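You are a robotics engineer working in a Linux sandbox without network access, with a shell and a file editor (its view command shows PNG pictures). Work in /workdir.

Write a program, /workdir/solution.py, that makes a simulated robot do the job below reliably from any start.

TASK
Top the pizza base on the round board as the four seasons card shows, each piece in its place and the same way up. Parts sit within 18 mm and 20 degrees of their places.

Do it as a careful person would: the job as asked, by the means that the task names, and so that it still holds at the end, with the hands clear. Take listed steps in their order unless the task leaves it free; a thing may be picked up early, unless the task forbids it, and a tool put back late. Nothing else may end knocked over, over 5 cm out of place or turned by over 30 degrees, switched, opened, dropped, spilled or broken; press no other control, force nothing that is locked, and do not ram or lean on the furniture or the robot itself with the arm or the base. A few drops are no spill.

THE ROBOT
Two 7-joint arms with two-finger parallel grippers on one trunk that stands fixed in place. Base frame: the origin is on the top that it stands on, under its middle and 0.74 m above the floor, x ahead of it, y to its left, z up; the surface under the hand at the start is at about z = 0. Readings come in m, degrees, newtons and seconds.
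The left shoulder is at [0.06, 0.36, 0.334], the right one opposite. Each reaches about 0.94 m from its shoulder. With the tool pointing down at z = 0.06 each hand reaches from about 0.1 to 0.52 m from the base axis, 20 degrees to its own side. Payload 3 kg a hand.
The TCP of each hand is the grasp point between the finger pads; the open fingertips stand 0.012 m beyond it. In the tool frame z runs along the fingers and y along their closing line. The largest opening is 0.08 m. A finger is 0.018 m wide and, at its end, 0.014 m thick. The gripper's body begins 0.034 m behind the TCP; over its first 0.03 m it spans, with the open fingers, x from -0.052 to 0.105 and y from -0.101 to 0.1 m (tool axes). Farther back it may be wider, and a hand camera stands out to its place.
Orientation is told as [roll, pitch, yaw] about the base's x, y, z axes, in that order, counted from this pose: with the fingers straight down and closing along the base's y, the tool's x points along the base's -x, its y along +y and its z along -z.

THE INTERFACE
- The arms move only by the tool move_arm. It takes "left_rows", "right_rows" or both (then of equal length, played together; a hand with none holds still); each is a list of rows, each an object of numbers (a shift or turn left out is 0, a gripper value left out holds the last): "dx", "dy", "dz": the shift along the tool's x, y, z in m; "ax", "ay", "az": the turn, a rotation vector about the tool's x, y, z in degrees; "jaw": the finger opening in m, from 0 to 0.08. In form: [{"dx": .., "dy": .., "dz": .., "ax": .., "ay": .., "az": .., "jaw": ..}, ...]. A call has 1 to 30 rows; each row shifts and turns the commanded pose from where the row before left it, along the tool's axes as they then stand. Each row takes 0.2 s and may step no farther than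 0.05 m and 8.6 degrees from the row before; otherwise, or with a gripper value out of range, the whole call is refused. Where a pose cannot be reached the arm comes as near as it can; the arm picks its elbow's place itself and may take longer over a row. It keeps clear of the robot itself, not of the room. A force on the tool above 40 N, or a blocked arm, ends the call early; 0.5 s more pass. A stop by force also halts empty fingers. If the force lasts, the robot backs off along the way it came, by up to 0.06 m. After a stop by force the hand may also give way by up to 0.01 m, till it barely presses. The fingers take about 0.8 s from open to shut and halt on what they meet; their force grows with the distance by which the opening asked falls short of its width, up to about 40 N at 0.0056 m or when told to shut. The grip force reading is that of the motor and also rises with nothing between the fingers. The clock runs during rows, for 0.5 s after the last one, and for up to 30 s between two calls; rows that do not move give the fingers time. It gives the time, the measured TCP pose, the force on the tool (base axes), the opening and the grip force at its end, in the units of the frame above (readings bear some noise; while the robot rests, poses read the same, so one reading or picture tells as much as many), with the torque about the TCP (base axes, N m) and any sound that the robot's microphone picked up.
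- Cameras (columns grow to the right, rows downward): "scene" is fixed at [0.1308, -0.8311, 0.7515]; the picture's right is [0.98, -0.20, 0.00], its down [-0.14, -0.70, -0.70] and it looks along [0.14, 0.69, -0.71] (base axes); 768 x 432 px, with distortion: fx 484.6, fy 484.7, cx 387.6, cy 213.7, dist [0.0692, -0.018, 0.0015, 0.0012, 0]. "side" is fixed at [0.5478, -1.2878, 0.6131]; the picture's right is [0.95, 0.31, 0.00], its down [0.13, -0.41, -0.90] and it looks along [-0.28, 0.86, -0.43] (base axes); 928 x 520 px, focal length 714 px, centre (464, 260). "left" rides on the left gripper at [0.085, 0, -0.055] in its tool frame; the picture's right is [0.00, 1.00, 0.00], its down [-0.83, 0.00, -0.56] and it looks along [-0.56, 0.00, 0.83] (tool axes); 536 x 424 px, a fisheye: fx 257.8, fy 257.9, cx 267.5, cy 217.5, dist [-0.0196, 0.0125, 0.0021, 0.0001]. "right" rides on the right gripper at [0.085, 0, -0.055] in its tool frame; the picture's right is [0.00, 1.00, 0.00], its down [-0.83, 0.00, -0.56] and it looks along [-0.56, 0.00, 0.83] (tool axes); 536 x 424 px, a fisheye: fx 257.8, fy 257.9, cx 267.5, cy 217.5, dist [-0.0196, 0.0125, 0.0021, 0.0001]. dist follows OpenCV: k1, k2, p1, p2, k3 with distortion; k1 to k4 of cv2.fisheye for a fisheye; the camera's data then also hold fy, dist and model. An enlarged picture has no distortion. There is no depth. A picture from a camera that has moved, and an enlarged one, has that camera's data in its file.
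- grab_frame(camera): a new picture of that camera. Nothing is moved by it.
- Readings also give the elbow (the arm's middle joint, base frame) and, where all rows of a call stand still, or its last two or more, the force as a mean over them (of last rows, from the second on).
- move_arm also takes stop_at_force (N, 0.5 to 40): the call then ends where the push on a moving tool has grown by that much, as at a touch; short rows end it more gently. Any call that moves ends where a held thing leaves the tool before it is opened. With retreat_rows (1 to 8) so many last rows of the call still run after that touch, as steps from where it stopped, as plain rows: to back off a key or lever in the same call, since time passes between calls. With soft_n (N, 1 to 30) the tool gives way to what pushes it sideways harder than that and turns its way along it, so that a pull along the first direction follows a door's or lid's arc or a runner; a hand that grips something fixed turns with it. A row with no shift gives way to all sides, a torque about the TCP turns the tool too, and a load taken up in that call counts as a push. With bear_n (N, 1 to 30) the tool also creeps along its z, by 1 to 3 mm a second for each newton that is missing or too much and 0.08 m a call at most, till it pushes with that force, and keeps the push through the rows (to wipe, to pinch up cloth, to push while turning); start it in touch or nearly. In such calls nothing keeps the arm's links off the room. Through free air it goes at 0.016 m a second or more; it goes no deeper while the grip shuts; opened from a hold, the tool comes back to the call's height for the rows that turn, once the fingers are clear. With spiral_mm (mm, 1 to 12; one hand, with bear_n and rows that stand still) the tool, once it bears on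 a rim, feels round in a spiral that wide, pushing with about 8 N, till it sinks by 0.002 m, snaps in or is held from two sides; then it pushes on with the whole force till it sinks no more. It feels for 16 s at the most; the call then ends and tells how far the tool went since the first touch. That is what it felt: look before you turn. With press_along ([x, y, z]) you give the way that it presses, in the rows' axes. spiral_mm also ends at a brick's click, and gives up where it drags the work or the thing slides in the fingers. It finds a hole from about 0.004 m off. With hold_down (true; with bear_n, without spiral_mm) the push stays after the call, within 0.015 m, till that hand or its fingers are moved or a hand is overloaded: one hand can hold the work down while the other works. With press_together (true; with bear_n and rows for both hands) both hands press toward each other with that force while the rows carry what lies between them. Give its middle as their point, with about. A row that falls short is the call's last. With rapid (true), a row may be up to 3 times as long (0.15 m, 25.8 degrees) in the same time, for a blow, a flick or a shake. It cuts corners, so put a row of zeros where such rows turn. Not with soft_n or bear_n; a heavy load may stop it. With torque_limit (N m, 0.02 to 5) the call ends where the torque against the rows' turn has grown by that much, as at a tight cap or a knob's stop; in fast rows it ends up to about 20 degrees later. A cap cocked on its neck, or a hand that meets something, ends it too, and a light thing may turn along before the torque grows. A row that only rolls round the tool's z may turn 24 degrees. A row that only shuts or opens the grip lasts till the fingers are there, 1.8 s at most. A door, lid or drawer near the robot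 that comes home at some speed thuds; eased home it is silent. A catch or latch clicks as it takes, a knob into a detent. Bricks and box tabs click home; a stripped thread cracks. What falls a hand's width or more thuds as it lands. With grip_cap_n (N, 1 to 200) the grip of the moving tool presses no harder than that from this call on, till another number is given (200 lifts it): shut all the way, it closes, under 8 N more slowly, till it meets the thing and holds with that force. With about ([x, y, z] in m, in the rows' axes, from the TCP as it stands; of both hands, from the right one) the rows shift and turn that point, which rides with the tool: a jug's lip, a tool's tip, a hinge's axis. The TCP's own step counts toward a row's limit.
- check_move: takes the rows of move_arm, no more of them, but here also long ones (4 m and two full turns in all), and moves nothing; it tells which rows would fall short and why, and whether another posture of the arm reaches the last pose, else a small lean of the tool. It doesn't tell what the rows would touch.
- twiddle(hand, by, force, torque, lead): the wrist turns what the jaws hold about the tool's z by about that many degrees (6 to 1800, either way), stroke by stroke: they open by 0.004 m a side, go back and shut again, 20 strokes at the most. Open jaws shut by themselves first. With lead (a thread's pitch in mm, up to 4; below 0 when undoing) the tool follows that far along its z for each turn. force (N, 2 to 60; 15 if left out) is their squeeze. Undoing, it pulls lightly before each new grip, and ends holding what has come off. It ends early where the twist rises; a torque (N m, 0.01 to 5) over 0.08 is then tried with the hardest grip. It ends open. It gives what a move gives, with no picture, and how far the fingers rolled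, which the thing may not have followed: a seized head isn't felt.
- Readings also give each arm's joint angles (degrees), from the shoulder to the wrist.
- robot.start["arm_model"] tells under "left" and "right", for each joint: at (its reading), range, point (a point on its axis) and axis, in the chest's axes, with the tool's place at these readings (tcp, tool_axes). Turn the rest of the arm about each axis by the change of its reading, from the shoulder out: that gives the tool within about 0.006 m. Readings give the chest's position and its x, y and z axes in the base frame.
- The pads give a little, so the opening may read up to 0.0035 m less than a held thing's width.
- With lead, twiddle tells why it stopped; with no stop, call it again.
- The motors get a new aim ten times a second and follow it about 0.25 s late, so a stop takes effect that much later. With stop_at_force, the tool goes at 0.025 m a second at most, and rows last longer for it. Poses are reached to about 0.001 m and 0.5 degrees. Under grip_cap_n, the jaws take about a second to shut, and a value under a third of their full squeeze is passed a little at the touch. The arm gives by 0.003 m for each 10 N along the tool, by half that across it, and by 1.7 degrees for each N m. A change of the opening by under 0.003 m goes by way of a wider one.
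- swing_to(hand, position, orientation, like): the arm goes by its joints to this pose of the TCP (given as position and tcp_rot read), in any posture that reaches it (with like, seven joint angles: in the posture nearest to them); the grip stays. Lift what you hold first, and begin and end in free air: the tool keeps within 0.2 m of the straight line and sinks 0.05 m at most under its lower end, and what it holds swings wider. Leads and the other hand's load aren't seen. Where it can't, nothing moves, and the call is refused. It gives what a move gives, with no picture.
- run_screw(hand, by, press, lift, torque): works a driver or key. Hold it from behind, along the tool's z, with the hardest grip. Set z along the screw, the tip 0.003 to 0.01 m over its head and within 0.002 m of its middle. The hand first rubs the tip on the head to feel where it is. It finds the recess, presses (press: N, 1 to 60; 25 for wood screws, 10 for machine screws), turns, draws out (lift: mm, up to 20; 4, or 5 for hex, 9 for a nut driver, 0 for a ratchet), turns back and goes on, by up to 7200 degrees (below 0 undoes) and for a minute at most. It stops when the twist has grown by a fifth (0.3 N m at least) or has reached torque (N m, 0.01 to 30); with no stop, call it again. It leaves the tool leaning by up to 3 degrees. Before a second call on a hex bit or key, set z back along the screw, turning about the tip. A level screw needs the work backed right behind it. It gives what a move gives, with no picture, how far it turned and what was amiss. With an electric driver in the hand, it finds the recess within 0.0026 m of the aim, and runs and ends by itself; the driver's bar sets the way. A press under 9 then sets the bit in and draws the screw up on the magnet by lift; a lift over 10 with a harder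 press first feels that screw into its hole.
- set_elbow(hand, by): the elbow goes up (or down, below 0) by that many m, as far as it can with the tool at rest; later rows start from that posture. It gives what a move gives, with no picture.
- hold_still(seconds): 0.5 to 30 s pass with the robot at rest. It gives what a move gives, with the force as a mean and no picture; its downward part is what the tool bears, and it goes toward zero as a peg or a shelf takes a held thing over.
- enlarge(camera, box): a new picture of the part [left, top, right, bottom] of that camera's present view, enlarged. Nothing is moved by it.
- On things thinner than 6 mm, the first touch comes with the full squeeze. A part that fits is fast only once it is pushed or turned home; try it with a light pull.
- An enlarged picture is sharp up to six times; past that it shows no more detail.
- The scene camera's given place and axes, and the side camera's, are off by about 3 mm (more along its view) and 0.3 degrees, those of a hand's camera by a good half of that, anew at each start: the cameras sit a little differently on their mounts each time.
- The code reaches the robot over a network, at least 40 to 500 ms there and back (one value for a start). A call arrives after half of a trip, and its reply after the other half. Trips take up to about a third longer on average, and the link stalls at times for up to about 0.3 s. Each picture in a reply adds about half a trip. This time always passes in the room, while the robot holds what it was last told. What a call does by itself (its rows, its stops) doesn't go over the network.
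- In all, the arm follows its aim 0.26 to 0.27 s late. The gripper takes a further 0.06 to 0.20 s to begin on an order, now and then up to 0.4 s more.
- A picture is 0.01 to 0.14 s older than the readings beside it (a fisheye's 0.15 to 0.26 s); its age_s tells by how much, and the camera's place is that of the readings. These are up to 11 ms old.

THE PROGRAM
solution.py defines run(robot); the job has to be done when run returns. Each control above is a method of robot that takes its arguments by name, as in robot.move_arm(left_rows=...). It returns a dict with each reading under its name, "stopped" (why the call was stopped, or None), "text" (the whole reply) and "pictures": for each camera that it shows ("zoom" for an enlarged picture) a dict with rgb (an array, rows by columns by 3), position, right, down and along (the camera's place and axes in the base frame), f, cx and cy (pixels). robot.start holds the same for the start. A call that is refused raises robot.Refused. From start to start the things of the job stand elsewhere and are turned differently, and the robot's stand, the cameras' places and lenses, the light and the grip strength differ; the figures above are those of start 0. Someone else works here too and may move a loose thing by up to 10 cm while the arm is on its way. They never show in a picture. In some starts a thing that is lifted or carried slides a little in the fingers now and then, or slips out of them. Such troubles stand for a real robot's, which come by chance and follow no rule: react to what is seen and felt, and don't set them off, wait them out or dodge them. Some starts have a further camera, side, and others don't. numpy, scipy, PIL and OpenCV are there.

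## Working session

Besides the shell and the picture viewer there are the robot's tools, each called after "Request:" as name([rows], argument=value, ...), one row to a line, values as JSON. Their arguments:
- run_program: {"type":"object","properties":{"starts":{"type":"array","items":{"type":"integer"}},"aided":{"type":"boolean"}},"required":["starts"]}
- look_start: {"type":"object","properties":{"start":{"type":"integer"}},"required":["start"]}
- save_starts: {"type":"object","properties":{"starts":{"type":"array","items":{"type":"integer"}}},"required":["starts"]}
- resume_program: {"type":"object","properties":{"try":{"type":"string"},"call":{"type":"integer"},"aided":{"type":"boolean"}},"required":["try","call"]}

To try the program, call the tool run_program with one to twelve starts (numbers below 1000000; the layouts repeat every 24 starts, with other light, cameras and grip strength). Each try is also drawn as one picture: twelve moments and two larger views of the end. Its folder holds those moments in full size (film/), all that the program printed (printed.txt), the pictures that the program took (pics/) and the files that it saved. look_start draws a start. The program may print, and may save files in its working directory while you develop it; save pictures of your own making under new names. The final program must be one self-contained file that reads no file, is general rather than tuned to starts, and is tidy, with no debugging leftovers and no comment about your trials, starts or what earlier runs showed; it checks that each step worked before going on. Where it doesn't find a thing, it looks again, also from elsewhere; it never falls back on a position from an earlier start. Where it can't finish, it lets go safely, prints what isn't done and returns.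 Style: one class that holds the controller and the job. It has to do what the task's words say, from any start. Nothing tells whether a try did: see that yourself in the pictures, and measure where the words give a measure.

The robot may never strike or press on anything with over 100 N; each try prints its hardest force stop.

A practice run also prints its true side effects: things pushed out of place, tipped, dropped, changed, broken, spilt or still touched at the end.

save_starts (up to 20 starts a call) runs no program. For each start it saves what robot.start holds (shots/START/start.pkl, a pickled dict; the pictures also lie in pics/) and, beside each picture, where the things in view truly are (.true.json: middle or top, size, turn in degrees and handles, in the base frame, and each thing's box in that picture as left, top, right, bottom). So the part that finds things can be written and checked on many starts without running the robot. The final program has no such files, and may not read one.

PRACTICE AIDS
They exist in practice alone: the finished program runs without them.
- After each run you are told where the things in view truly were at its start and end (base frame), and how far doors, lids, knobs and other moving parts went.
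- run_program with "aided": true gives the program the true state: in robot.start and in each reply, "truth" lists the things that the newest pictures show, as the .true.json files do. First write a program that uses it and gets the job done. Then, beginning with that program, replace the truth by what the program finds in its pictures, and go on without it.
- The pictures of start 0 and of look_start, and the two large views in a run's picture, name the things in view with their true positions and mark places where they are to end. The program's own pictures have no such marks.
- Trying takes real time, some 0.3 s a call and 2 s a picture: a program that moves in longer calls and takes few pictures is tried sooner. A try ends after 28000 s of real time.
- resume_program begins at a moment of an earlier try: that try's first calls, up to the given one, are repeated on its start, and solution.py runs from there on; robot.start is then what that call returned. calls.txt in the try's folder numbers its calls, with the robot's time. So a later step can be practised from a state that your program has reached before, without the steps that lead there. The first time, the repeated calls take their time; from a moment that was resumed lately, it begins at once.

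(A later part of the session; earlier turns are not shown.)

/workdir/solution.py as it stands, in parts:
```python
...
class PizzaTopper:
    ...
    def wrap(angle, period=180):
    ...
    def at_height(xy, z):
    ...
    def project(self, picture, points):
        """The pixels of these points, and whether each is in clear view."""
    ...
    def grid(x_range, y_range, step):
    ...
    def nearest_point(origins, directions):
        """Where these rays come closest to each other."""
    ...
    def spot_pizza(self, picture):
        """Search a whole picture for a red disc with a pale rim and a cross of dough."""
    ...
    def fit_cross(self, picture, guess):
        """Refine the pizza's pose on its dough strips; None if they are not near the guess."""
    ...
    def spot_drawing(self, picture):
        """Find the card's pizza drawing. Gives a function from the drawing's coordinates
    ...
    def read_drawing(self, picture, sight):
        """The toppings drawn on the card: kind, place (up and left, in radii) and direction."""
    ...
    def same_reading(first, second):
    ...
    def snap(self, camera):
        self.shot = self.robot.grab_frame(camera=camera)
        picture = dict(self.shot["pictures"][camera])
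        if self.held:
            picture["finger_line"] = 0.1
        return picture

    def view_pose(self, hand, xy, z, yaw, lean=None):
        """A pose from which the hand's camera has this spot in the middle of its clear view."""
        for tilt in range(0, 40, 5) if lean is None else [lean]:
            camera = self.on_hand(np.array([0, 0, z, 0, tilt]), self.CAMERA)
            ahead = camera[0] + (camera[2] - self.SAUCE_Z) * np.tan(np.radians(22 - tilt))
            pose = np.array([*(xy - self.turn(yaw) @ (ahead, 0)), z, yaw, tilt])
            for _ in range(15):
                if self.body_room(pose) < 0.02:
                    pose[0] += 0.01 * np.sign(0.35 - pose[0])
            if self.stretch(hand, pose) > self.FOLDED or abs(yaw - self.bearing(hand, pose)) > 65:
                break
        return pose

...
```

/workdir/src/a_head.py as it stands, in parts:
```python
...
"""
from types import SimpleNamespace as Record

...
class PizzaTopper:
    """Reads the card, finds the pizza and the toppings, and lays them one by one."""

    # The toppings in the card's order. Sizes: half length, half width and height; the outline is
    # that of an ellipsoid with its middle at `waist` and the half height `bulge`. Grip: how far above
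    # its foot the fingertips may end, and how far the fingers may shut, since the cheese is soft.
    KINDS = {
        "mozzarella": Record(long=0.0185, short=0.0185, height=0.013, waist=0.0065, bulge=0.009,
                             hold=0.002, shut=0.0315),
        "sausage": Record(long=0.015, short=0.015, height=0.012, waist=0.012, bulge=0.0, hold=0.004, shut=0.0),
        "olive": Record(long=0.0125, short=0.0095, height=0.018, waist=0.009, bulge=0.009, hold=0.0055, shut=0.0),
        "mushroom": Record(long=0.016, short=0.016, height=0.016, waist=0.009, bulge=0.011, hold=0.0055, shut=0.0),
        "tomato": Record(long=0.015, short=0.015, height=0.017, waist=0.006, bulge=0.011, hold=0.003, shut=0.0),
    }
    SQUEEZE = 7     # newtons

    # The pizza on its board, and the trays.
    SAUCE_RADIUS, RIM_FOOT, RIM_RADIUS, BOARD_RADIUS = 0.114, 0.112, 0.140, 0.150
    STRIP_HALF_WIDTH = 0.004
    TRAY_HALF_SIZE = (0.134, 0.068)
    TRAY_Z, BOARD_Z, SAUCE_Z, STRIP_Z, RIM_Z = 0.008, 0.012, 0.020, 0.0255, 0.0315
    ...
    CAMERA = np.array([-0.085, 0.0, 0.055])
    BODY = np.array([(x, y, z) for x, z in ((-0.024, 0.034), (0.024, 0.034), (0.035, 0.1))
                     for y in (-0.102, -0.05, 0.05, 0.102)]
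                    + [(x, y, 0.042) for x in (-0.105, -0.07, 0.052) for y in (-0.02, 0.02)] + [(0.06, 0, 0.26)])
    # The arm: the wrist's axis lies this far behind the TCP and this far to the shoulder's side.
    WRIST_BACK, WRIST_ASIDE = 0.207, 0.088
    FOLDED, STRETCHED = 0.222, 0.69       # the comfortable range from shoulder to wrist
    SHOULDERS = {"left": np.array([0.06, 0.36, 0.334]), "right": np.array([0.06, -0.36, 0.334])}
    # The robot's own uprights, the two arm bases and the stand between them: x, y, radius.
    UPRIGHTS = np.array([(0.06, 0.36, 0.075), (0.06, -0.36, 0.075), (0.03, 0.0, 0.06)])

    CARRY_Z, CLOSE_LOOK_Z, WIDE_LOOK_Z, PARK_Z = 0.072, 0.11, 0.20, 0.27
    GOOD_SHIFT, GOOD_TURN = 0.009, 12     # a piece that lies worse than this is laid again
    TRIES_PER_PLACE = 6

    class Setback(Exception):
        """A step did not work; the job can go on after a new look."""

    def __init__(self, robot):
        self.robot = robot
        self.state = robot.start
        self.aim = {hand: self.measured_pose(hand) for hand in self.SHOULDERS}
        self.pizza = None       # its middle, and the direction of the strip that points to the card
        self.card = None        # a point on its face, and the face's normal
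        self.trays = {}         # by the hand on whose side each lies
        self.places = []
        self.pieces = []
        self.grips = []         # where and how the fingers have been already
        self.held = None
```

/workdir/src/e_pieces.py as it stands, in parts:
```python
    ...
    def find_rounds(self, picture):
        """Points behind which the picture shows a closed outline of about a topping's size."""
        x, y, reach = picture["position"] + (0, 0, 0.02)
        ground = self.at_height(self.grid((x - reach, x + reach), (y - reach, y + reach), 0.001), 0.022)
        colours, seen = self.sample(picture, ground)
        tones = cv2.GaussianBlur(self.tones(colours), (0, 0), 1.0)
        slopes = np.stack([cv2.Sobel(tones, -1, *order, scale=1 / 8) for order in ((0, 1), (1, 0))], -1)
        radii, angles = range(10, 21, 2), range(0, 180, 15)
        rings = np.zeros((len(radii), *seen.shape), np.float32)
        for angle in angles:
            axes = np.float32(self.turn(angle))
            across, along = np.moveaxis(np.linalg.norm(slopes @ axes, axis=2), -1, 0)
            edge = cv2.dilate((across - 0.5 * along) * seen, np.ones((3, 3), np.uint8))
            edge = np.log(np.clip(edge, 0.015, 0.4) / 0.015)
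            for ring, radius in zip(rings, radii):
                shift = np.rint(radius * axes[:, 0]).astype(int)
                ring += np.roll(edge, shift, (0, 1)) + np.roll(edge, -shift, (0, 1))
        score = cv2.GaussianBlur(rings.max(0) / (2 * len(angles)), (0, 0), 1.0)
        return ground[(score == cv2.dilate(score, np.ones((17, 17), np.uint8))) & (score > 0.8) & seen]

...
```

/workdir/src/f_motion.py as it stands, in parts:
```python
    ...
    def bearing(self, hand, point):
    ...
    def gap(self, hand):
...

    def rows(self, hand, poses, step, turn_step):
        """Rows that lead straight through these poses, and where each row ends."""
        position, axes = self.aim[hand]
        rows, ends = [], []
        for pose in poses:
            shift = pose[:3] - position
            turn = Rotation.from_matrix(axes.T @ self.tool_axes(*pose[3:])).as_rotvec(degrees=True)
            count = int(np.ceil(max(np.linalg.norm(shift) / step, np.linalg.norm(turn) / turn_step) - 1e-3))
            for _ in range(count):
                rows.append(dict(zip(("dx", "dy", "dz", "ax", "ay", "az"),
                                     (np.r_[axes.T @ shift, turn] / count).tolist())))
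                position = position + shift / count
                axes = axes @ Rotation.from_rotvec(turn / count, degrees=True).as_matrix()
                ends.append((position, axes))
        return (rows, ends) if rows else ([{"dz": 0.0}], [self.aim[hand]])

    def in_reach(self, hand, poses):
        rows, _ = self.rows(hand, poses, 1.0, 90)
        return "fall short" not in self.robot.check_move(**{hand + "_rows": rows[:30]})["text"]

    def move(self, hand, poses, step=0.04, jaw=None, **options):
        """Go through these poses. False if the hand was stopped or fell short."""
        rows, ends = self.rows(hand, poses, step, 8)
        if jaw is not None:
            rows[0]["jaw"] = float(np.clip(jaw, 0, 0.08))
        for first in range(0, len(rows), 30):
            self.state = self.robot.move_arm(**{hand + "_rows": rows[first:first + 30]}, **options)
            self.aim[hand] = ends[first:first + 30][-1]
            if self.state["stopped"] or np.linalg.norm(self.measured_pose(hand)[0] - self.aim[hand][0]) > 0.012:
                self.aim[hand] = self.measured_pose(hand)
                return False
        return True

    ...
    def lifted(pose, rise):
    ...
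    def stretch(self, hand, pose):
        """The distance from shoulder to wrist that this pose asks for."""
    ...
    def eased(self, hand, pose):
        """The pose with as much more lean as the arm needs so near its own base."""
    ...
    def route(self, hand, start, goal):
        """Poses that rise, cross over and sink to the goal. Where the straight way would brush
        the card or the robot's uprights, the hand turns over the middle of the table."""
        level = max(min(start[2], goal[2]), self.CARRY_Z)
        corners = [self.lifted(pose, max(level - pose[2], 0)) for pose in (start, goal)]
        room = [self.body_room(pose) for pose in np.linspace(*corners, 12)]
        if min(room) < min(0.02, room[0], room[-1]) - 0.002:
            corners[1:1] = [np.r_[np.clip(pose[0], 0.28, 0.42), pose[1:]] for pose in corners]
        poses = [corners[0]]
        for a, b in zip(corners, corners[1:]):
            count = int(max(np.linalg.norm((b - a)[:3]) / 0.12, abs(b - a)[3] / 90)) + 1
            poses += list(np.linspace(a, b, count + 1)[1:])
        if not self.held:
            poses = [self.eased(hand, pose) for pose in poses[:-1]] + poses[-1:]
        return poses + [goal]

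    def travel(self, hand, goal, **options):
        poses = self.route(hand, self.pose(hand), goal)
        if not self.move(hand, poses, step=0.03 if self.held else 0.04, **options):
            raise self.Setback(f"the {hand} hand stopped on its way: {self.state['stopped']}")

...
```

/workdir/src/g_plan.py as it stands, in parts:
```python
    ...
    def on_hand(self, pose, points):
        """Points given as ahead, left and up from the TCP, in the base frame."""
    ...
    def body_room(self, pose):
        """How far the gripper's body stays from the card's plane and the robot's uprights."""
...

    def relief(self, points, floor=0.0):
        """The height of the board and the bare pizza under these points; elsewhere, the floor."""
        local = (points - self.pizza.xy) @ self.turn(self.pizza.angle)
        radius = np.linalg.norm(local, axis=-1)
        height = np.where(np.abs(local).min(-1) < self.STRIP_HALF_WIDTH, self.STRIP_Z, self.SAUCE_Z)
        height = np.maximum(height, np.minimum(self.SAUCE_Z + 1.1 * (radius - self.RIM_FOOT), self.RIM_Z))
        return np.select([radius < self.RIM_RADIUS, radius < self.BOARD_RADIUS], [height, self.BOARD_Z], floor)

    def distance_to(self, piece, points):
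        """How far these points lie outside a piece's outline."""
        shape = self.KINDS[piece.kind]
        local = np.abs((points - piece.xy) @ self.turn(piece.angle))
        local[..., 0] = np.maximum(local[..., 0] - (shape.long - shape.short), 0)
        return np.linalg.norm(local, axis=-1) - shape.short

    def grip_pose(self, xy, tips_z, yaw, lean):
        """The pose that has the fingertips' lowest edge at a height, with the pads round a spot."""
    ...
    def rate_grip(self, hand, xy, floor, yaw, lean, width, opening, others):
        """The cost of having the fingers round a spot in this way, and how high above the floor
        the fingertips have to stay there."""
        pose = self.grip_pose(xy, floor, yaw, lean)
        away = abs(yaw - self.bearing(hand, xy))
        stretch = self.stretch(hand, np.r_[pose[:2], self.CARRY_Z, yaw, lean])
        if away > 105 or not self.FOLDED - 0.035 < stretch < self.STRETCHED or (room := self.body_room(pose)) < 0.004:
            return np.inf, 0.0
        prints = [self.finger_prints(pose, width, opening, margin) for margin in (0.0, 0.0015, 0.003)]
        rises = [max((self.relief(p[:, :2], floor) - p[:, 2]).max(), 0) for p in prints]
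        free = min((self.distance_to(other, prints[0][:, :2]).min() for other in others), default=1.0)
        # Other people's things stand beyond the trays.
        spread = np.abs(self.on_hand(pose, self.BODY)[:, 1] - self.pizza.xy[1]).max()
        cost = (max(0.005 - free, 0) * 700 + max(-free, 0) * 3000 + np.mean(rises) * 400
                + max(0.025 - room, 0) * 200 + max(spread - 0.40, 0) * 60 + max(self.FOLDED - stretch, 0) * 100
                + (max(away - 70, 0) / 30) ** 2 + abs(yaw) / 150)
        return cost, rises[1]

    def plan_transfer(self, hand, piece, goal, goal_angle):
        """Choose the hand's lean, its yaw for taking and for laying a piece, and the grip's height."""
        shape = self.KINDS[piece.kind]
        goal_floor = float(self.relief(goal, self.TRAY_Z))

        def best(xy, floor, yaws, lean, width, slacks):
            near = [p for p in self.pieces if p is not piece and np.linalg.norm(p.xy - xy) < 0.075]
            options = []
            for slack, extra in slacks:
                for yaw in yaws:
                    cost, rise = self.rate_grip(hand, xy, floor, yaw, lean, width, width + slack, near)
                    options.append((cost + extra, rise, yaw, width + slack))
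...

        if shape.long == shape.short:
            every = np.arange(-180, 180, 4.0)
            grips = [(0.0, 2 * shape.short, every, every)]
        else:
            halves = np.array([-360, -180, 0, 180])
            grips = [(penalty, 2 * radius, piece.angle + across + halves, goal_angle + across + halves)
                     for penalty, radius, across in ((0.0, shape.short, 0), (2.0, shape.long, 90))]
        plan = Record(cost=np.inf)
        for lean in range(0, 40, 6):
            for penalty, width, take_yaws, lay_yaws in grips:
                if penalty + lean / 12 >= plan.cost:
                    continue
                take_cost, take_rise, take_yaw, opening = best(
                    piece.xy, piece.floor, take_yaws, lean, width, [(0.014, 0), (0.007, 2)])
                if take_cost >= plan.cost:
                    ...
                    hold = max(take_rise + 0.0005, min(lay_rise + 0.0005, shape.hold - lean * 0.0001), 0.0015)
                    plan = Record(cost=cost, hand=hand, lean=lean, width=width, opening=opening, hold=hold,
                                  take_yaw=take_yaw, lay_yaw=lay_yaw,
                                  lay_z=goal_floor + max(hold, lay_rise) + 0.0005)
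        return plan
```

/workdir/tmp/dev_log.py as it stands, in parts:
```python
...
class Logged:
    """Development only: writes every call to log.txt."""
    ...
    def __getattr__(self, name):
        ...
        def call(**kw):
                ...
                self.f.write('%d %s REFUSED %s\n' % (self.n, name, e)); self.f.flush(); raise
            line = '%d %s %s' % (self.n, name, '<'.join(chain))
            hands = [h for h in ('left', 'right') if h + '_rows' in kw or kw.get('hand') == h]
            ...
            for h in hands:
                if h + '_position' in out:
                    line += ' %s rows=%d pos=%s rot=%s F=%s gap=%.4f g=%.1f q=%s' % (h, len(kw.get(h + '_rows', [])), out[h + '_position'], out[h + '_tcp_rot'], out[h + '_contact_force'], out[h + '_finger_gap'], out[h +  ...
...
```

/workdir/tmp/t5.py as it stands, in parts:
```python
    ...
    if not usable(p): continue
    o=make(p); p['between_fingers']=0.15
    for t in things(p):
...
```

```bash
cd /workdir && python - <<'E'
s=open('src/a_head.py').read()
s=s.replace("waist=0.0065, bulge=0.009,","waist=0.0095, bulge=0.007,").replace("waist=0.012, bulge=0.0,","waist=0.0095, bulge=0.006,").replace("waist=0.006, bulge=0.011","waist=0.005, bulge=0.011")
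s=s.replace("""    GOOD_SHIFT, GOOD_TURN = 0.009, 12     # a piece that lies worse than this is laid again
    TRIES_PER_PLACE = 6
""","""    # The task allows 18 mm and 20 degrees; a piece that uses more than a share of that is laid again.
    ALLOWED_SHIFT, ALLOWED_TURN, GOOD_SHARE = 0.018, 20, 0.55
    TRIES_PER_PLACE = 10
""")
s=s.replace("""        self.held = None
""","""        self.dough = {}         # its tones, as each hand's camera shows them
        self.hand = "left"      # the one at work
        self.held = None        # the plan of the piece in the fingers
        self.inspected = False
""")
open('src/a_head.py','w').write(s)

s=open('src/f_motion.py').read()
a=s.index("    def in_reach"); b=s.index("    def move(")
s=s[:a]+s[b:]
s=s.replace('''    def rows(self, hand''','''    def carries(self, hand):
        return self.held is not None and self.held.hand == hand

    def feels_piece(self, hand):
        return self.gap(hand) > 0.006 and self.state[hand + "_grip_force"] > 0.9

    def rows(self, hand''')
s=s.replace('''    def move(self, hand, poses, step=0.04, jaw=None, **options):
        """Go through these poses. False if the hand was stopped or fell short."""
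        rows, ends = self.rows(hand, poses, step, 8)
''','''    def move(self, hand, poses, step=0.04, jaw=None, rest=0, **options):
        """Go through these poses and rest for some rows. False if the hand was stopped or fell short."""
        rows, ends = self.rows(hand, poses, step, 8)
        rows, ends = rows + [{"dz": 0.0}] * rest, ends + ends[-1:] * rest
''')
s=s.replace("        if not self.held:\n","        if not self.carries(hand):\n")
a=s.index("    def travel(")
s=s[:a]+'''    def go(self, hand, way, **options):
        """Follow the poses that `way` gives, and make sure that a carried piece came along."""
        for _ in range(3):
            arrived = self.move(hand, way(), step=0.025 if self.carries(hand) else 0.04, **options)
            if self.carries(hand) and not self.feels_piece(hand):
                raise self.Setback(f"the {self.held.piece.kind} slipped from the fingers")
            if arrived:
                return
            # Cheese that gives way under the pads can be reported as lost while it is still held.
            if "left the tool" not in (self.state["stopped"] or ""):
                break
        raise self.Setback(f"the {hand} hand did not get there: {self.state['stopped'] or 'out of reach'}")

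    def travel(self, hand, goal, **options):
        self.go(hand, lambda: self.route(hand, self.pose(hand), goal), **options)

    def park(self, hand):
        goal = np.array([0.33, self.SHOULDERS[hand][1], self.PARK_Z, 0, 0])
        if self.pizza:
            goal[1] = self.pizza.xy[1] + 0.39 * self.SIDES[hand]
        if np.linalg.norm(self.aim[hand][0] - goal[:3]) > 0.02:
            self.travel(hand, self.eased(hand, goal), jaw=0.06)

    def work_with(self, hand):
        self.park(self.OTHER[hand])
        self.hand = hand

'''
open('src/f_motion.py','w').write(s)
s=open('src/a_head.py').read()
s=s.replace("    # The robot's own uprights,","""    SIDES, OTHER = {"left": 1, "right": -1}, {"left": "right", "right": "left"}
    # The robot's own uprights,""")
open('src/a_head.py','w').write(s)

s=open('src/g_plan.py').read()
a=s.index("    def relief("); b=s.index("    def distance_to")
s=s[:a]+'''    def relief(self, points):
        """The height of the table, the trays, the board or the bare pizza under these points."""
        ground = np.zeros(points.shape[:-1])
        for tray in self.trays.values():
            ground[(np.abs((points - tray.xy) @ self.turn(tray.angle)) < self.TRAY_HALF_SIZE).all(-1)] = self.TRAY_Z
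        local = (points - self.pizza.xy) @ self.turn(self.pizza.angle)
        radius = np.linalg.norm(local, axis=-1)
        height = np.where(np.abs(local).min(-1) < self.STRIP_HALF_WIDTH, self.STRIP_Z, self.SAUCE_Z)
        height = np.maximum(height, np.minimum(self.SAUCE_Z + 1.1 * (radius - self.RIM_FOOT), self.RIM_Z))
        return np.select([radius < self.RIM_RADIUS, radius < self.BOARD_RADIUS], [height, self.BOARD_Z], ground)

    def floor_under(self, xy):
        """The height on which most of a piece at this spot rests."""
        return float(np.median(self.relief(xy + self.grid((-0.008, 0.009), (-0.008, 0.009), 0.008))))

'''+s[b:]
s=s.replace("self.relief(p[:, :2], floor)","self.relief(p[:, :2])")
s=s.replace('''        cost = (max(0.005''','''        repeats = sum(grip.hand == hand and abs(grip.yaw - yaw) < 25 and np.linalg.norm(grip.xy - xy) < 0.012
                      for grip in self.grips)
        cost = (max(0.005''').replace("** 2 + abs(yaw) / 150)","** 2 + abs(yaw) / 150 + 1.5 * repeats)")
s=s.replace("goal_floor = float(self.relief(goal, self.TRAY_Z))","goal_floor = self.floor_under(goal)")
s=s.replace("plan = Record(cost=np.inf)","plan = Record(cost=np.inf, hand=hand)")
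s=s.replace('''plan = Record(cost=cost, hand=hand, lean=lean, width=width, opening=opening, hold=hold,
                                  take_yaw=take_yaw, lay_yaw=lay_yaw,
                                  lay_z=goal_floor + max(hold, lay_rise) + 0.0005)''','''plan = Record(cost=cost, hand=hand, piece=piece, lean=lean, width=width, opening=opening,
                                  hold=hold, origin=piece.xy, take_yaw=take_yaw, take_z=piece.floor + hold,
                                  lay_yaw=lay_yaw, lay_z=goal_floor + max(hold, lay_rise) + 0.0005)''')
s+="\n"
open('src/g_plan.py','w').write(s)
E
cat > src/h_job.py <<'E'
    # ------------------------------------------------------------------ looking

    def snap(self, hand):
        picture = dict(self.robot.grab_frame(camera=hand)["pictures"][hand], hand=hand)
        picture["between_fingers"] = 0.0 if self.carries(hand) else max(self.gap(hand) / 0.22 - 0.02, 0.01)
        return picture

    def view_pose(self, hand, xy, z, yaw, lean=None):
        """A pose from which the hand's camera has this spot in the middle of its clear view."""
        for tilt in range(0, 40, 5) if lean is None else [lean]:
            camera = self.on_hand(np.array([0, 0, z, 0, tilt]), self.CAMERA)
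            ahead = camera[0] + (camera[2] - self.SAUCE_Z) * np.tan(np.radians(22 - tilt))
            pose = np.array([*(xy - self.turn(yaw) @ (ahead, 0)), z, yaw, tilt])
            for _ in range(15):
                if self.body_room(pose) < 0.02:
                    pose[0] += 0.01 * np.sign(0.35 - pose[0])
            if self.stretch(hand, pose) > self.FOLDED or abs(yaw - self.bearing(hand, pose)) > 65:
                break
        return pose

    def view(self, xy, z, yaw=0.0):
        """Bring the working hand's camera over a spot and take a picture."""
        hand = self.hand
        if self.held:
            self.travel(hand, self.view_pose(hand, xy, z, yaw, self.held.lean), rest=2)
        else:
            self.travel(hand, self.view_pose(hand, xy, z, yaw), rest=2, jaw=0.06)
        return self.snap(hand)

    def look(self, xy, z, yaw=0.0):
        """Note where the pieces round a spot are. True if the pizza was seen where it belongs."""
        picture = self.view(xy, z, yaw)
        seen = self.note_pizza(picture, self.fit_cross(picture, self.pizza))
        self.note_pieces(picture)
        return seen

    def look_closely(self, piece, yaw):
        """Look at a piece from close by, from a second side if need be. False if it is not there."""
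        spot = 0.6 * piece.xy + 0.4 * self.pizza.xy if self.on_pizza(piece) else piece.xy
        for turn in (0, 40 if yaw < self.bearing(self.hand, spot) else -40):
            piece.missed = max(piece.missed, 0.5)
            self.look(spot, self.CLOSE_LOOK_Z, yaw + turn)
            if not piece.missed:
                return True
        self.forget(piece)
        return False

    def note_pizza(self, picture, pizza):
        """Take over a well-founded pose of the pizza; what lies on it goes along."""
        if pizza and pizza.support >= 40:
            for piece in filter(self.on_pizza, self.pieces):
                piece.xy = pizza.xy + self.turn(pizza.angle - self.pizza.angle) @ (piece.xy - self.pizza.xy)
            self.pizza = pizza
            self.dough[picture["hand"]] = pizza.dough
        return pizza is not None

    def note_pieces(self, picture):
        """Bring the list of pieces up to date. One that is missing from two pictures is forgotten."""
        known, self.pieces = self.pieces, []
        for found in self.spot_pieces(picture):
            near = [piece for piece in known if np.linalg.norm(piece.xy - found.xy) < 0.014]
            known = [piece for piece in known if not any(piece is other for other in near)]
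            piece = next((piece for piece in near if piece.kind == found.kind), found)
            vars(piece).update(vars(found), flipped=(piece.flipped + found.flipped) / 2, tries=piece.tries)
            self.pieces.append(piece)
        for piece in known:
            piece.missed += self.in_plain_view(picture, piece)
        self.pieces += [piece for piece in known if piece.missed < 2]

    def forget(self, piece):
        self.pieces = [other for other in self.pieces if other is not piece]

    def find_pizza(self):
        """Find the pizza with the left hand's camera, where it is expected or else anywhere."""
        for picture in self.robot.start["pictures"].values():
            self.pizza = self.pizza or self.spot_pizza(picture)
        self.work_with("left")
        spots = [np.array([0.35, y]) for y in (-0.15, 0.0, 0.15)]
        for spot in [self.pizza.xy] * bool(self.pizza) + spots:
            picture = self.view(spot, self.WIDE_LOOK_Z)
            pizza = self.spot_pizza(picture)
            if pizza and np.linalg.norm(pizza.xy - spot) > 0.04:
                picture = self.view(pizza.xy, self.WIDE_LOOK_Z)
                pizza = self.fit_cross(picture, pizza)
            if pizza and pizza.support >= 40:
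                self.note_pizza(picture, pizza)
                return
        raise self.Setback("the pizza base was not found")

    def read_card(self):
        """Read the places off the card. Two views must agree; they also tell where the card stands."""
        readings = []
        for ahead, left, z in ((0.08, 0.09, 0.32), (0.08, -0.04, 0.31), (0.05, 0.03, 0.35),
                               (0.03, -0.09, 0.33), (0.03, 0.16, 0.33), (0.0, 0.0, 0.3)):
            self.travel("left", np.array([*(self.pizza.xy + (ahead, left)), z, 0, -36]), rest=2, jaw=0.08)
            picture = self.snap("left")
            sight = self.spot_drawing(picture)
            if sight is None:
                continue
            marks = self.read_drawing(picture, sight)
            for other, other_sight, other_marks in readings:
                if self.same_reading(marks, other_marks):
                    origins = [picture["position"], other["position"]]
                    right, left, top, bottom = (
                        self.nearest_point(origins, [sight(end), other_sight(end)])
                        for end in np.array([(1, 0), (-1, 0), (0, 1), (0, -1)]))
                    normal = np.cross(right - left, top - bottom)
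                    self.card = Record(point=(top + bottom) / 2, normal=normal / np.linalg.norm(normal))
                    self.places = [Record(tries=0, laid=0, **vars(mark)) for mark in marks]
                    return
            readings.append((picture, sight, marks))
        raise self.Setback("the card could not be read")

    def survey(self, hand):
        """Look over the pizza and over the tray on this hand's side."""
        self.work_with(hand)
        self.look(self.pizza.xy, self.WIDE_LOOK_Z)
        pictures = [self.view(self.pizza.xy + (ahead, 0.26 * self.SIDES[hand]), self.WIDE_LOOK_Z)
                    for ahead in (0.03, -0.07)]
        if trays := [tray for tray in map(self.spot_tray, pictures) if tray]:
            self.trays[hand] = max(trays, key=lambda tray: tray.support)
        for picture in pictures:
            self.note_pieces(picture)

    def search(self, kind):
        """Look everywhere, from above and then from nearer by, till a spare piece of this kind shows."""
        hands = (self.hand, self.OTHER[self.hand])
        for hand in hands:
            self.survey(hand)
            if self.spare_pieces(kind):
                return True
        for hand in hands[::-1]:
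            self.work_with(hand)
            for aside in (0.04, 0.18, 0.32):
                for ahead in (-0.12, 0.0, 0.11):
                    with suppress(self.Setback):
                        self.look(self.pizza.xy + (ahead, aside * self.SIDES[hand]), 0.15, -20 * self.SIDES[hand])
                    if self.spare_pieces(kind):
                        return True
        return False

    def inspect(self):
        """Go over the topped pizza quarter by quarter."""
        self.inspected = True
        self.work_with("left")
        for corner in ((1, 1), (1, -1), (-1, -1), (-1, 1)):
            self.look(self.pizza.xy + 0.04 * np.array(corner), self.CLOSE_LOOK_Z + 0.02)
        for piece in [piece for piece in self.pieces if piece.missed and self.on_pizza(piece)]:
            self.look_closely(piece, -30.0)

    # ------------------------------------------------------------------ handling a piece

    def shut(self, plan):
        self.move(plan.hand, [], jaw=self.KINDS[plan.piece.kind].shut, grip_cap_n=self.SQUEEZE)
        return self.feels_piece(plan.hand)

    def take(self, plan):
        """Pick a piece up, after a last look at it from just above."""
        hand, piece = plan.hand, plan.piece
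        top = piece.floor + self.KINDS[piece.kind].height
        stubborn = piece.tries > 3

        def pose(tips_z):
            return self.grip_pose(plan.origin, tips_z, plan.take_yaw, plan.lean)

        self.grips.append(Record(hand=hand, xy=plan.origin, yaw=plan.take_yaw))
        self.travel(hand, pose(top + 0.018), jaw=plan.opening, rest=2)
        piece.missed = 0.5
        self.note_pieces(self.snap(hand))
        if (piece.missed or np.linalg.norm(piece.xy - plan.origin) > 0.009) and not stubborn:
            raise self.Setback(f"the {piece.kind} is no longer under the hand")
        self.inspected = False
        self.move(hand, [pose(plan.take_z)], step=0.003, stop_at_force=3)
        if self.state[hand + "_position"][2] > pose(plan.take_z + 0.004)[2]:
            raise self.Setback(f"the fingers met something above the {piece.kind}")
        if not self.shut(plan) or (abs(self.gap(hand) - plan.width) > 0.0065 and not stubborn):
            self.move(hand, [], jaw=plan.opening)
            raise self.Setback(f"the fingers did not close well on the {piece.kind}")
        self.held = plan
        self.forget(piece)

    def lower(self, pose):
        """Sink with the held piece to a pose or till it touches; gives how far above the pose that was."""
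        hand = self.held.hand
        self.travel(hand, self.lifted(pose, 0.02))
        if not self.move(hand, [pose], step=0.003, stop_at_force=2.5) and "left the tool" in str(self.state["stopped"]):
            self.move(hand, [pose], step=0.003, stop_at_force=2.5)
        return self.state[hand + "_position"][2] - pose[2]

    def let_go(self):
        """Open just wide enough, so that the neighbours stay put, and rise clear."""
        plan, self.held = self.held, None
        self.move(plan.hand, [], jaw=max(self.gap(plan.hand), plan.width) + 0.004)
        self.move(plan.hand, [self.lifted(self.pose(plan.hand), 0.022)], step=0.008)

    def lay(self, place):
        """Lay the held piece on its place, if that is still there and free, and look at the result."""
        plan = self.held
        spot = 0.4 * self.place_xy(place) + 0.6 * self.pizza.xy
        if not any(self.look(spot, z, plan.lay_yaw) for z in (self.CARRY_Z, self.CLOSE_LOOK_Z + 0.02)):
            self.put_back()
            self.find_pizza()
            return
        goal = self.place_xy(place)
        self.grips.append(Record(hand=plan.hand, xy=goal, yaw=plan.lay_yaw))
        if self.blocked(place) or self.lower(self.grip_pose(goal, plan.lay_z, plan.lay_yaw, plan.lean)) > 0.0095:
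            raise self.Setback(f"something is in the way of the {place.kind}")
        self.let_go()
        place.laid += 1
        piece = Record(kind=place.kind, xy=goal, angle=self.place_angle(place), floor=self.SAUCE_Z,
                       flipped=0.0, missed=0, tries=0)
        self.pieces.append(piece)
        self.look_closely(piece, plan.lay_yaw)

    def put_back(self):
        plan = self.held
        with suppress(self.Setback):
            self.lower(self.grip_pose(plan.origin, plan.take_z + 0.001, plan.take_yaw, plan.lean))
        self.let_go()
        self.look(plan.origin, self.WIDE_LOOK_Z)

    def turn_over(self, taker):
        """Pass the held piece to the other hand, nose to nose, which turns it upside down."""
        giver = self.held
        right = giver if giver.hand == "right" else taker
        middle = np.array([0.34, -0.04, 0.18 + self.WRIST_BACK * np.sin(np.radians(right.lean))])

        def ready(plan):
            return np.array([*(middle + (0.04, 0.2 * self.SIDES[plan.hand], 0.02)), 0, plan.lean])

        def facing(plan, back=0.0):
            tips = plan.hold - self.KINDS[plan.piece.kind].height / 2 + back
            ahead, _, up = self.grip_pose(np.zeros(2), tips, 0, plan.lean)[:3]
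            if plan is right:
                return np.array([*(middle - (0, up, ahead)), -90, 90 + plan.lean, 0])
            return np.array([*(middle + (ahead, up, 0)), -plan.lean, 0, -90])

        self.travel(giver.hand, ready(giver))
        self.travel(taker.hand, ready(taker), jaw=taker.width + 0.022)
        passed = (self.move(giver.hand, [facing(giver)], step=0.025) and self.feels_piece(giver.hand)
                  and self.move(taker.hand, [facing(taker, 0.05)])
                  and self.move(taker.hand, [facing(taker)], step=0.005, stop_at_force=3) and self.shut(taker))
        self.held, empty = (taker, giver) if passed else (giver, taker)
        self.move(empty.hand, [], jaw=empty.width + 0.022)
        self.move(empty.hand, [facing(empty, 0.05)] * (self.pose(empty.hand)[1] * self.SIDES[empty.hand] < 0.02)
                  + [ready(empty)], step=0.02)
        self.work_with(self.held.hand)
        self.go(self.hand, lambda: [ready(self.held)])
        if not passed:
            raise self.Setback(f"the {giver.piece.kind} could not be turned over")

    # ------------------------------------------------------------------ the job

    def place_xy(self, place):
        return self.pizza.xy + self.turn(self.pizza.angle) @ place.spot * self.SAUCE_RADIUS

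    def place_angle(self, place):
        return place.angle + self.pizza.angle

    def on_pizza(self, piece):
        return np.linalg.norm(piece.xy - self.pizza.xy) < self.RIM_RADIUS

    def fills(self, piece, place, share=None):
        """Whether a piece lies in this place. The demand eases a little each time it is laid again."""
        share = share or min(self.GOOD_SHARE + 0.08 * max(place.laid - 1, 0), 0.85)
        shape = self.KINDS[piece.kind]
        turned = abs(self.wrap(piece.angle - self.place_angle(place))) if shape.long > shape.short else 0
        return (piece.kind == place.kind and piece.flipped < 0.4 and turned < share * self.ALLOWED_TURN
                and np.linalg.norm(piece.xy - self.place_xy(place)) < share * self.ALLOWED_SHIFT)

    def open_places(self, share=None):
        return [place for place in self.places if not any(self.fills(piece, place, share) for piece in self.pieces)]

    def spare_pieces(self, kind):
        return [piece for piece in self.pieces
                if piece.kind == kind and not any(self.fills(piece, place) for place in self.places)]

    def blocked(self, place, mover=None):
        return any(self.distance_to(piece, self.place_xy(place)) < self.KINDS[place.kind].short - 0.004
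                   for piece in self.pieces if piece is not mover and not piece.missed)

    def next_transfer(self):
        """The piece and the place to do next; the piece is None if there is none to be seen.
        Kinds go in the card's order. Strays on the pizza come first, and the middle of a row
        before its ends, which leaves the fingers the most room."""
        order = list(self.KINDS)

        def rank(piece, place):
            way = np.linalg.norm(piece.xy - self.place_xy(place)) if piece else 1.0
            return (self.blocked(place, piece), order.index(place.kind), piece is None,
                    piece and (piece.tries // 2, way > 0.025, not self.on_pizza(piece)),
                    round(np.ptp(np.abs(place.spot)), 1) > 0.2, way)

        pairs = [(piece, place) for place in self.open_places() if place.tries < self.TRIES_PER_PLACE
                 for piece in self.spare_pieces(place.kind) or [None]]
        return min(pairs, key=lambda pair: rank(*pair), default=None)

    def best_plan(self, piece, place):
        """How to take a piece: to its place, or only as far as the other hand if it is upside down."""
        aside = piece.xy[1] - self.pizza.xy[1]
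        goal = (piece.xy, piece.angle) if piece.flipped >= 0.4 else (self.place_xy(place), self.place_angle(place))
        plans = [self.plan_transfer(hand, piece, *goal) for hand, side in self.SIDES.items() if aside * side > -0.15]
        plan = min(plans, key=lambda plan: plan.cost + (plan.hand != self.hand))
        if plan.cost == np.inf:
            raise self.Setback(f"the {piece.kind} lies out of reach")
        return plan

    def transfer(self, piece, place):
        piece.tries += 1
        plan = self.best_plan(piece, place)
        self.work_with(plan.hand)
        if not self.look_closely(piece, plan.take_yaw):
            raise self.Setback(f"the {piece.kind} is not where it was seen")
        if self.fills(piece, place):
            return
        flipped = piece.flipped >= 0.4
        plan = self.best_plan(piece, place)
        self.work_with(plan.hand)
        self.take(plan)
        if flipped:
            goal = self.place_xy(place)
            upright = Record(kind=piece.kind, xy=goal, angle=0.0, floor=self.SAUCE_Z)
            taker = self.plan_transfer(self.OTHER[plan.hand], upright, goal, 0.0)
            if taker.cost == np.inf:
                raise self.Setback(f"the other hand cannot lay the {piece.kind}")
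            self.turn_over(taker)
        self.lay(place)

    def recover(self):
        """After a setback: put down what is still held, and see where things are now."""
        spot = self.pose(self.hand)[:2]
        if self.held and self.feels_piece(self.hand):
            self.put_back()
            return
        if self.held:
            spot, self.held = (spot + self.held.origin) / 2, None
        self.move(self.hand, [self.lifted(self.pose(self.hand), 0.025)], step=0.01)
        self.look(spot, self.WIDE_LOOK_Z)

    def top_pizza(self):
        self.find_pizza()
        self.read_card()
        for hand in self.SIDES:
            self.survey(hand)
        while (pair := self.next_transfer()) or not self.inspected:
            try:
                if pair is None:
                    self.inspect()
                    continue
                piece, place = pair
                place.tries += 1
                if piece:
                    self.transfer(piece, place)
                elif not self.search(place.kind):
                    place.tries += self.TRIES_PER_PLACE // 2
            except self.Setback as setback:
                print(f"Setback: {setback}.")
                with suppress(self.Setback):
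                    self.recover()

    def run(self):
        try:
            self.top_pizza()
        except (self.Setback, self.robot.Refused) as trouble:
            print(f"Cannot go on: {trouble}.")
        with suppress(self.Setback, self.robot.Refused):
            if self.held:
                self.put_back()
        for hand in (self.hand, self.OTHER[self.hand]):
            with suppress(self.Setback, self.robot.Refused):
                self.park(hand)
        missing = [place.kind for place in self.open_places(share=1.0)]
        if not self.places:
            print("Not done: no topping was laid.")
        elif missing:
            print(f"Not done: places still lack {', '.join(missing)}.")
        else:
            print(f"All {len(self.places)} pieces lie in their places.")


def run(robot):
    PizzaTopper(robot).run()
E
sed -i 's/^from types import SimpleNamespace as Record/from contextlib import suppress\nfrom types import SimpleNamespace as Record/' src/a_head.py
cat >> src/e_pieces.py <<'E'

    def in_plain_view(self, picture, piece):
        """Whether the picture would show a piece there whole, and not from too far aside."""
        camera = picture["position"]
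        around = self.at_height(piece.xy + self.grid((-0.018, 0.02), (-0.018, 0.02), 0.018), piece.floor + 0.008)
        return bool(np.linalg.norm(piece.xy - camera[:2]) < 0.8 * (camera[2] - piece.floor)
                    and self.project(picture, around)[2].all())

E
cat > tmp/dev_truth.py <<'E'


class Dev(PizzaTopper):
    """Development only: saves every picture; with truth at hand it can stand in for the detector."""
    n = 0
    USE_TRUTH = False
    def snap(self, hand):
        p = super().snap(hand)
        p['truth'] = self.robot.last.get('truth'); p['gap'] = self.gap(hand)
        p['pizza'] = self.pizza and (self.pizza.xy, self.pizza.angle)
        p['card'] = self.card and (self.card.point, self.card.normal)
        p['trays'] = {h: (t.xy, t.angle) for h, t in self.trays.items()}
        p['dough'] = dict(self.dough); p['by'] = sys._getframe(1).f_code.co_name
        self.n += 1
        pickle.dump(p, open('p%03d.pkl' % self.n, 'wb'))
        self.robot.f.write('   picture %d\n' % self.n)
        return p
    def spot_pieces(self, picture):
        if not self.USE_TRUTH:
            out = super().spot_pieces(picture)
        else:
            T = picture['truth']; T = T['things'] if isinstance(T, dict) else T
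            out = []
            for t in T:
                kind = [k for k in self.KINDS if k in t['name']][0]
                xy = np.array(t['centre'][:2])
                if t['foot_top_z'][0] > 0.04: continue
                out.append(Record(kind=kind, xy=xy, floor=self.floor_under(xy), angle=self.wrap(t['yaw']), missed=0, tries=0,
                                  flipped=float(t['tilt'] > 90 and kind in ('tomato', 'mushroom'))))
        self.robot.f.write('   sees ' + ' '.join('%s%s(%.0f,%.0f%s)' % (p.kind[:4], '!' * (p.flipped > .4), *p.xy * 1000, ',%.0f' % p.angle if p.kind == 'olive' else '') for p in out) + '\n')
        return out
    def take(self, plan):
        self.robot.f.write('   PLAN %s %s %s ' % (plan.piece.kind, plan.hand, plan.origin.round(3)) + ' '.join('%s %.3g' % (k, getattr(plan, k)) for k in ('cost', 'lean', 'hold', 'take_yaw', 'lay_yaw', 'lay_z')) + '\n')
        super().take(plan)
    def recover(self):
        self.robot.f.write('   RECOVER %s\n' % (sys.exc_info()[1],))
        super().recover()

def run(robot):
    Dev(Logged(robot)).run()
E
sed -i "s/^            line = '%d %s %s'/            self.last = out\n&/" tmp/dev_log.py
cat > tmp/probe_scatter.py <<'E'

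class Probe(Dev):
    USE_TRUTH = True
    def run(self):
        self.find_pizza(); self.read_card()
        for hand in self.SIDES: self.survey(hand)
        rng = np.random.default_rng(int(abs(self.robot.start['pictures']['scene']['position'][0]) * 1e6))
        def free_spot(hand):
            s = self.SIDES[hand]
            for _ in range(200):
                zone = rng.integers(4)
                if zone == 0: xy = self.pizza.xy + self.turn(rng.uniform(0, 360)) @ (rng.uniform(0.02, 0.105), 0)
                elif zone == 1: xy = self.pizza.xy + (rng.uniform(-0.08, 0.1), s * rng.uniform(0.16, 0.21))
                elif zone == 2: xy = self.pizza.xy + (rng.uniform(-0.07, 0.11), s * rng.uniform(0.2, 0.345))
                else: xy = self.pizza.xy + self.turn(rng.uniform(0, 360)) @ (rng.uniform(0.04, 0.095), 0)
                r = np.linalg.norm(xy - self.pizza.xy)
                if not 0.11 < r < 0.168 and min(np.linalg.norm(p.xy - xy) for p in self.pieces) > 0.042: return xy
        jobs = [('tomato', 1), ('mushroom', 1), ('tomato', 1), ('mushroom', 1), ('sausage', 0), ('sausage', 0), ('mozzarella', 0), ('mozzarella', 0), ('olive', 0), ('olive', 0), ('tomato', 0), ('mushroom', 0)]
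        for kind, flip in jobs:
            try:
                piece = max((p for p in self.pieces if p.kind == kind and not p.flipped and p.floor == self.TRAY_Z), key=lambda p: p.xy[0] + rng.uniform(0, 0.1))
                hand = 'left' if piece.xy[1] > self.pizza.xy[1] else 'right'
                last = self.OTHER[hand] if flip else hand
                goal = free_spot(last); angle = rng.uniform(-50, 50)
                self.work_with(hand)
                plan = self.plan_transfer(hand, piece, piece.xy if flip else goal, angle)
                taker = self.plan_transfer(last, Record(kind=kind, xy=goal, angle=0.0, floor=self.floor_under(goal)), goal, 0.0)
                if np.inf in (plan.cost, taker.cost): continue
                self.take(plan)
                if flip: self.turn_over(taker)
                plan = self.held
                self.lower(self.grip_pose(goal, plan.lay_z, plan.lay_yaw, plan.lean)); self.let_go()
                self.look(goal, self.CLOSE_LOOK_Z, plan.lay_yaw)
                self.travel(last, self.grip_pose(goal, self.floor_under(goal) + 0.035, plan.lay_yaw, plan.lean), jaw=plan.opening, rest=2); self.snap(last)
            except self.Setback as e:
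                print('Setback', e)
                with suppress(self.Setback): self.recover()
        for hand in self.SIDES:
            self.survey(hand)
            for aside in (0.04, 0.18, 0.32):
                for ahead in (-0.12, 0.0, 0.11):
                    try: self.look(self.pizza.xy + (ahead, aside * self.SIDES[hand]), 0.15, -20 * self.SIDES[hand])
                    except self.Setback as e: print('grid', hand, aside, ahead, e)
        self.park(self.hand)
        print('calls', self.robot.n)

def run(robot):
    Probe(Logged(robot)).run()
E
cat src/[a-h]_*.py tmp/dev_log.py tmp/dev_truth.py tmp/probe_scatter.py > solution.py && python -c "import solution"
```

```text
(no output)
```

Request:
run_program(starts=[102,107], aided=true)

```text
start 102: the program crashed; ended at 58 s after 31 calls; force stops 0; side effects: seasons tomato2 is still touched; picture: runs/018_start102/film.png
truly, at the start (base frame, m): mozzarella slice middle [0.261, -0.46, 0.015], turned -94.0 degrees; sausage slice middle [0.327, -0.465, 0.014], turned -57.0 degrees; sausage slice middle [0.393, -0.47, 0.014], turned -20.0 degrees; sausage slice middle [0.459, -0.475, 0.014], turned 17.0 degrees; mozzarella slice middle [0.277, 0.107, 0.015], turned -31.0 degrees; black olive middle [0.343, 0.105, 0.017], turned 6.0 degrees; black olive middle [0.409, 0.104, 0.017], turned 43.0 degrees; black olive middle [0.475, 0.102, 0.017], turned 80.0 degrees; mozzarella slice middle [0.272, 0.043, 0.015], turned 29.0 degrees; mushroom cap middle [0.338, 0.042, 0.016], turned 66.0 degrees; mushroom cap middle [0.404, 0.04, 0.016], turned 103.0 degrees; mushroom cap middle [0.47, 0.038, 0.016], turned 140.0 degrees; mozzarella slice middle [0.269, -0.396, 0.015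], turned 86.0 degrees; tomato half middle [0.335, -0.401, 0.016], turned 123.0 degrees; tomato half middle [0.401, -0.406, 0.016], turned 160.0 degrees; tomato half middle [0.466, -0.411, 0.016], turned -163.0 degrees
truly, at the end (base frame, m): mozzarella slice middle [0.261, -0.46, 0.015], turned -94.0 degrees; sausage slice middle [0.327, -0.465, 0.014], turned -57.0 degrees; sausage slice middle [0.393, -0.47, 0.014], turned -20.0 degrees; sausage slice middle [0.459, -0.475, 0.014], turned 17.0 degrees; mozzarella slice middle [0.277, 0.107, 0.015], turned -31.0 degrees; black olive middle [0.343, 0.105, 0.017], turned 6.0 degrees; black olive middle [0.409, 0.104, 0.017], turned 43.0 degrees; black olive middle [0.475, 0.102, 0.017], turned 80.0 degrees; mozzarella slice middle [0.272, 0.043, 0.015], turned 29.0 degrees; mushroom cap middle [0.338, 0.042, 0.016], turned 66.0 degrees; mushroom cap middle [0.404, 0.04, 0.016], turned 103.0 degrees; mushroom cap middle [0.47, 0.038, 0.016], turned 140.0 degrees; mozzarella slice middle [0.269, -0.396, 0.015], turned 86.0 degrees; tomato half middle [0.335, -0.401, 0.016], turned 123.0 degrees; tomato half middle [0.401, -0.406, 0.016], turned 160.0 degrees; tomato half middle [0.339, -0.039, 0.18], turned 179.0 degrees
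Traceback (most recent call last):
  File "solution.py", line 1088, in run
    Probe(Logged(robot)).run()
    ~~~~~~~~~~~~~~~~~~~~~~~~^^
  File "solution.py", line 1070, in run
    if flip: self.turn_over(taker)
             ~~~~~~~~~~~~~~^^^^^^^
  File "solution.py", line 829, in turn_over
    self.move(empty.hand, [facing(empty, 0.05)] * (self.pose(empty.hand)[1] * self.SIDES[empty.hand] < 0.02)
                          ~~~~~~~~~~~~~~~~~~~~~~^~~~~~~~~~~~~~~~~~~~~~~~~~~~~~~~~~~~~~~~~~~~~~~~~~~~~~~~~~~~
TypeError: can't multiply sequence by non-int of type 'numpy.bool'

start 107: the program crashed; ended at 66 s after 40 calls; force stops 0; side effects: seasons mushroom2 is still touched; picture: runs/018_start107/film.png
truly, at the start (base frame, m): mozzarella slice middle [0.257, -0.49, 0.015], turned -87.0 degrees; sausage slice middle [0.323, -0.487, 0.014], turned -50.0 degrees; sausage slice middle [0.389, -0.484, 0.014], turned -13.0 degrees; sausage slice middle [0.455, -0.481, 0.014], turned 24.0 degrees; mozzarella slice middle [0.232, 0.116, 0.015], turned -35.0 degrees; black olive middle [0.297, 0.11, 0.017], turned 2.0 degrees; black olive middle [0.363, 0.103, 0.017], turned 39.0 degrees; black olive middle [0.429, 0.097, 0.017], turned 76.0 degrees; mozzarella slice middle [0.223, 0.052, 0.015], turned 25.0 degrees; mushroom cap middle [0.288, 0.046, 0.016], turned 62.0 degrees; mushroom cap middle [0.354, 0.04, 0.016], turned 99.0 degrees; mushroom cap middle [0.42, 0.034, 0.016], turned 136.0 degrees; mozzarella slice middle [0.257, -0.426, 0.015], turned 93.0 degrees; tomato half middle [0.323, -0.423, 0.016], turned 130.0 degrees; tomato half middle [0.389, -0.42, 0.016], turned 167.0 degrees; tomato half middle [0.455, -0.417, 0.016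], turned -156.0 degrees
truly, at the end (base frame, m): mozzarella slice middle [0.257, -0.49, 0.015], turned -87.0 degrees; sausage slice middle [0.323, -0.487, 0.014], turned -50.0 degrees; sausage slice middle [0.389, -0.484, 0.014], turned -13.0 degrees; sausage slice middle [0.455, -0.481, 0.014], turned 24.0 degrees; mozzarella slice middle [0.232, 0.116, 0.015], turned -35.0 degrees; black olive middle [0.297, 0.11, 0.017], turned 2.0 degrees; black olive middle [0.363, 0.103, 0.017], turned 39.0 degrees; black olive middle [0.429, 0.097, 0.017], turned 76.0 degrees; mozzarella slice middle [0.223, 0.052, 0.015], turned 25.0 degrees; mushroom cap middle [0.288, 0.046, 0.016], turned 62.0 degrees; mushroom cap middle [0.354, 0.04, 0.016], turned 99.0 degrees; mushroom cap middle [0.339, -0.04, 0.183], turned 179.0 degrees; mozzarella slice middle [0.257, -0.426, 0.015], turned 93.0 degrees; tomato half middle [0.323, -0.423, 0.016], turned 130.0 degrees; tomato half middle [0.389, -0.42, 0.016], turned 167.0 degrees; tomato half middle [0.447, -0.395, 0.016], turned -142.0 degrees
Setback the tomato slipped from the fingers
Traceback (most recent call last):
  File "solution.py", line 1088, in run
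    Probe(Logged(robot)).run()
    ~~~~~~~~~~~~~~~~~~~~~~~~^^
  File "solution.py", line 1070, in run
    if flip: self.turn_over(taker)
             ~~~~~~~~~~~~~~^^^^^^^
  File "solution.py", line 829, in turn_over
    self.move(empty.hand, [facing(empty, 0.05)] * (self.pose(empty.hand)[1] * self.SIDES[empty.hand] < 0.02)
                          ~~~~~~~~~~~~~~~~~~~~~~^~~~~~~~~~~~~~~~~~~~~~~~~~~~~~~~~~~~~~~~~~~~~~~~~~~~~~~~~~~~
TypeError: can't multiply sequence by non-int of type 'numpy.bool'
```

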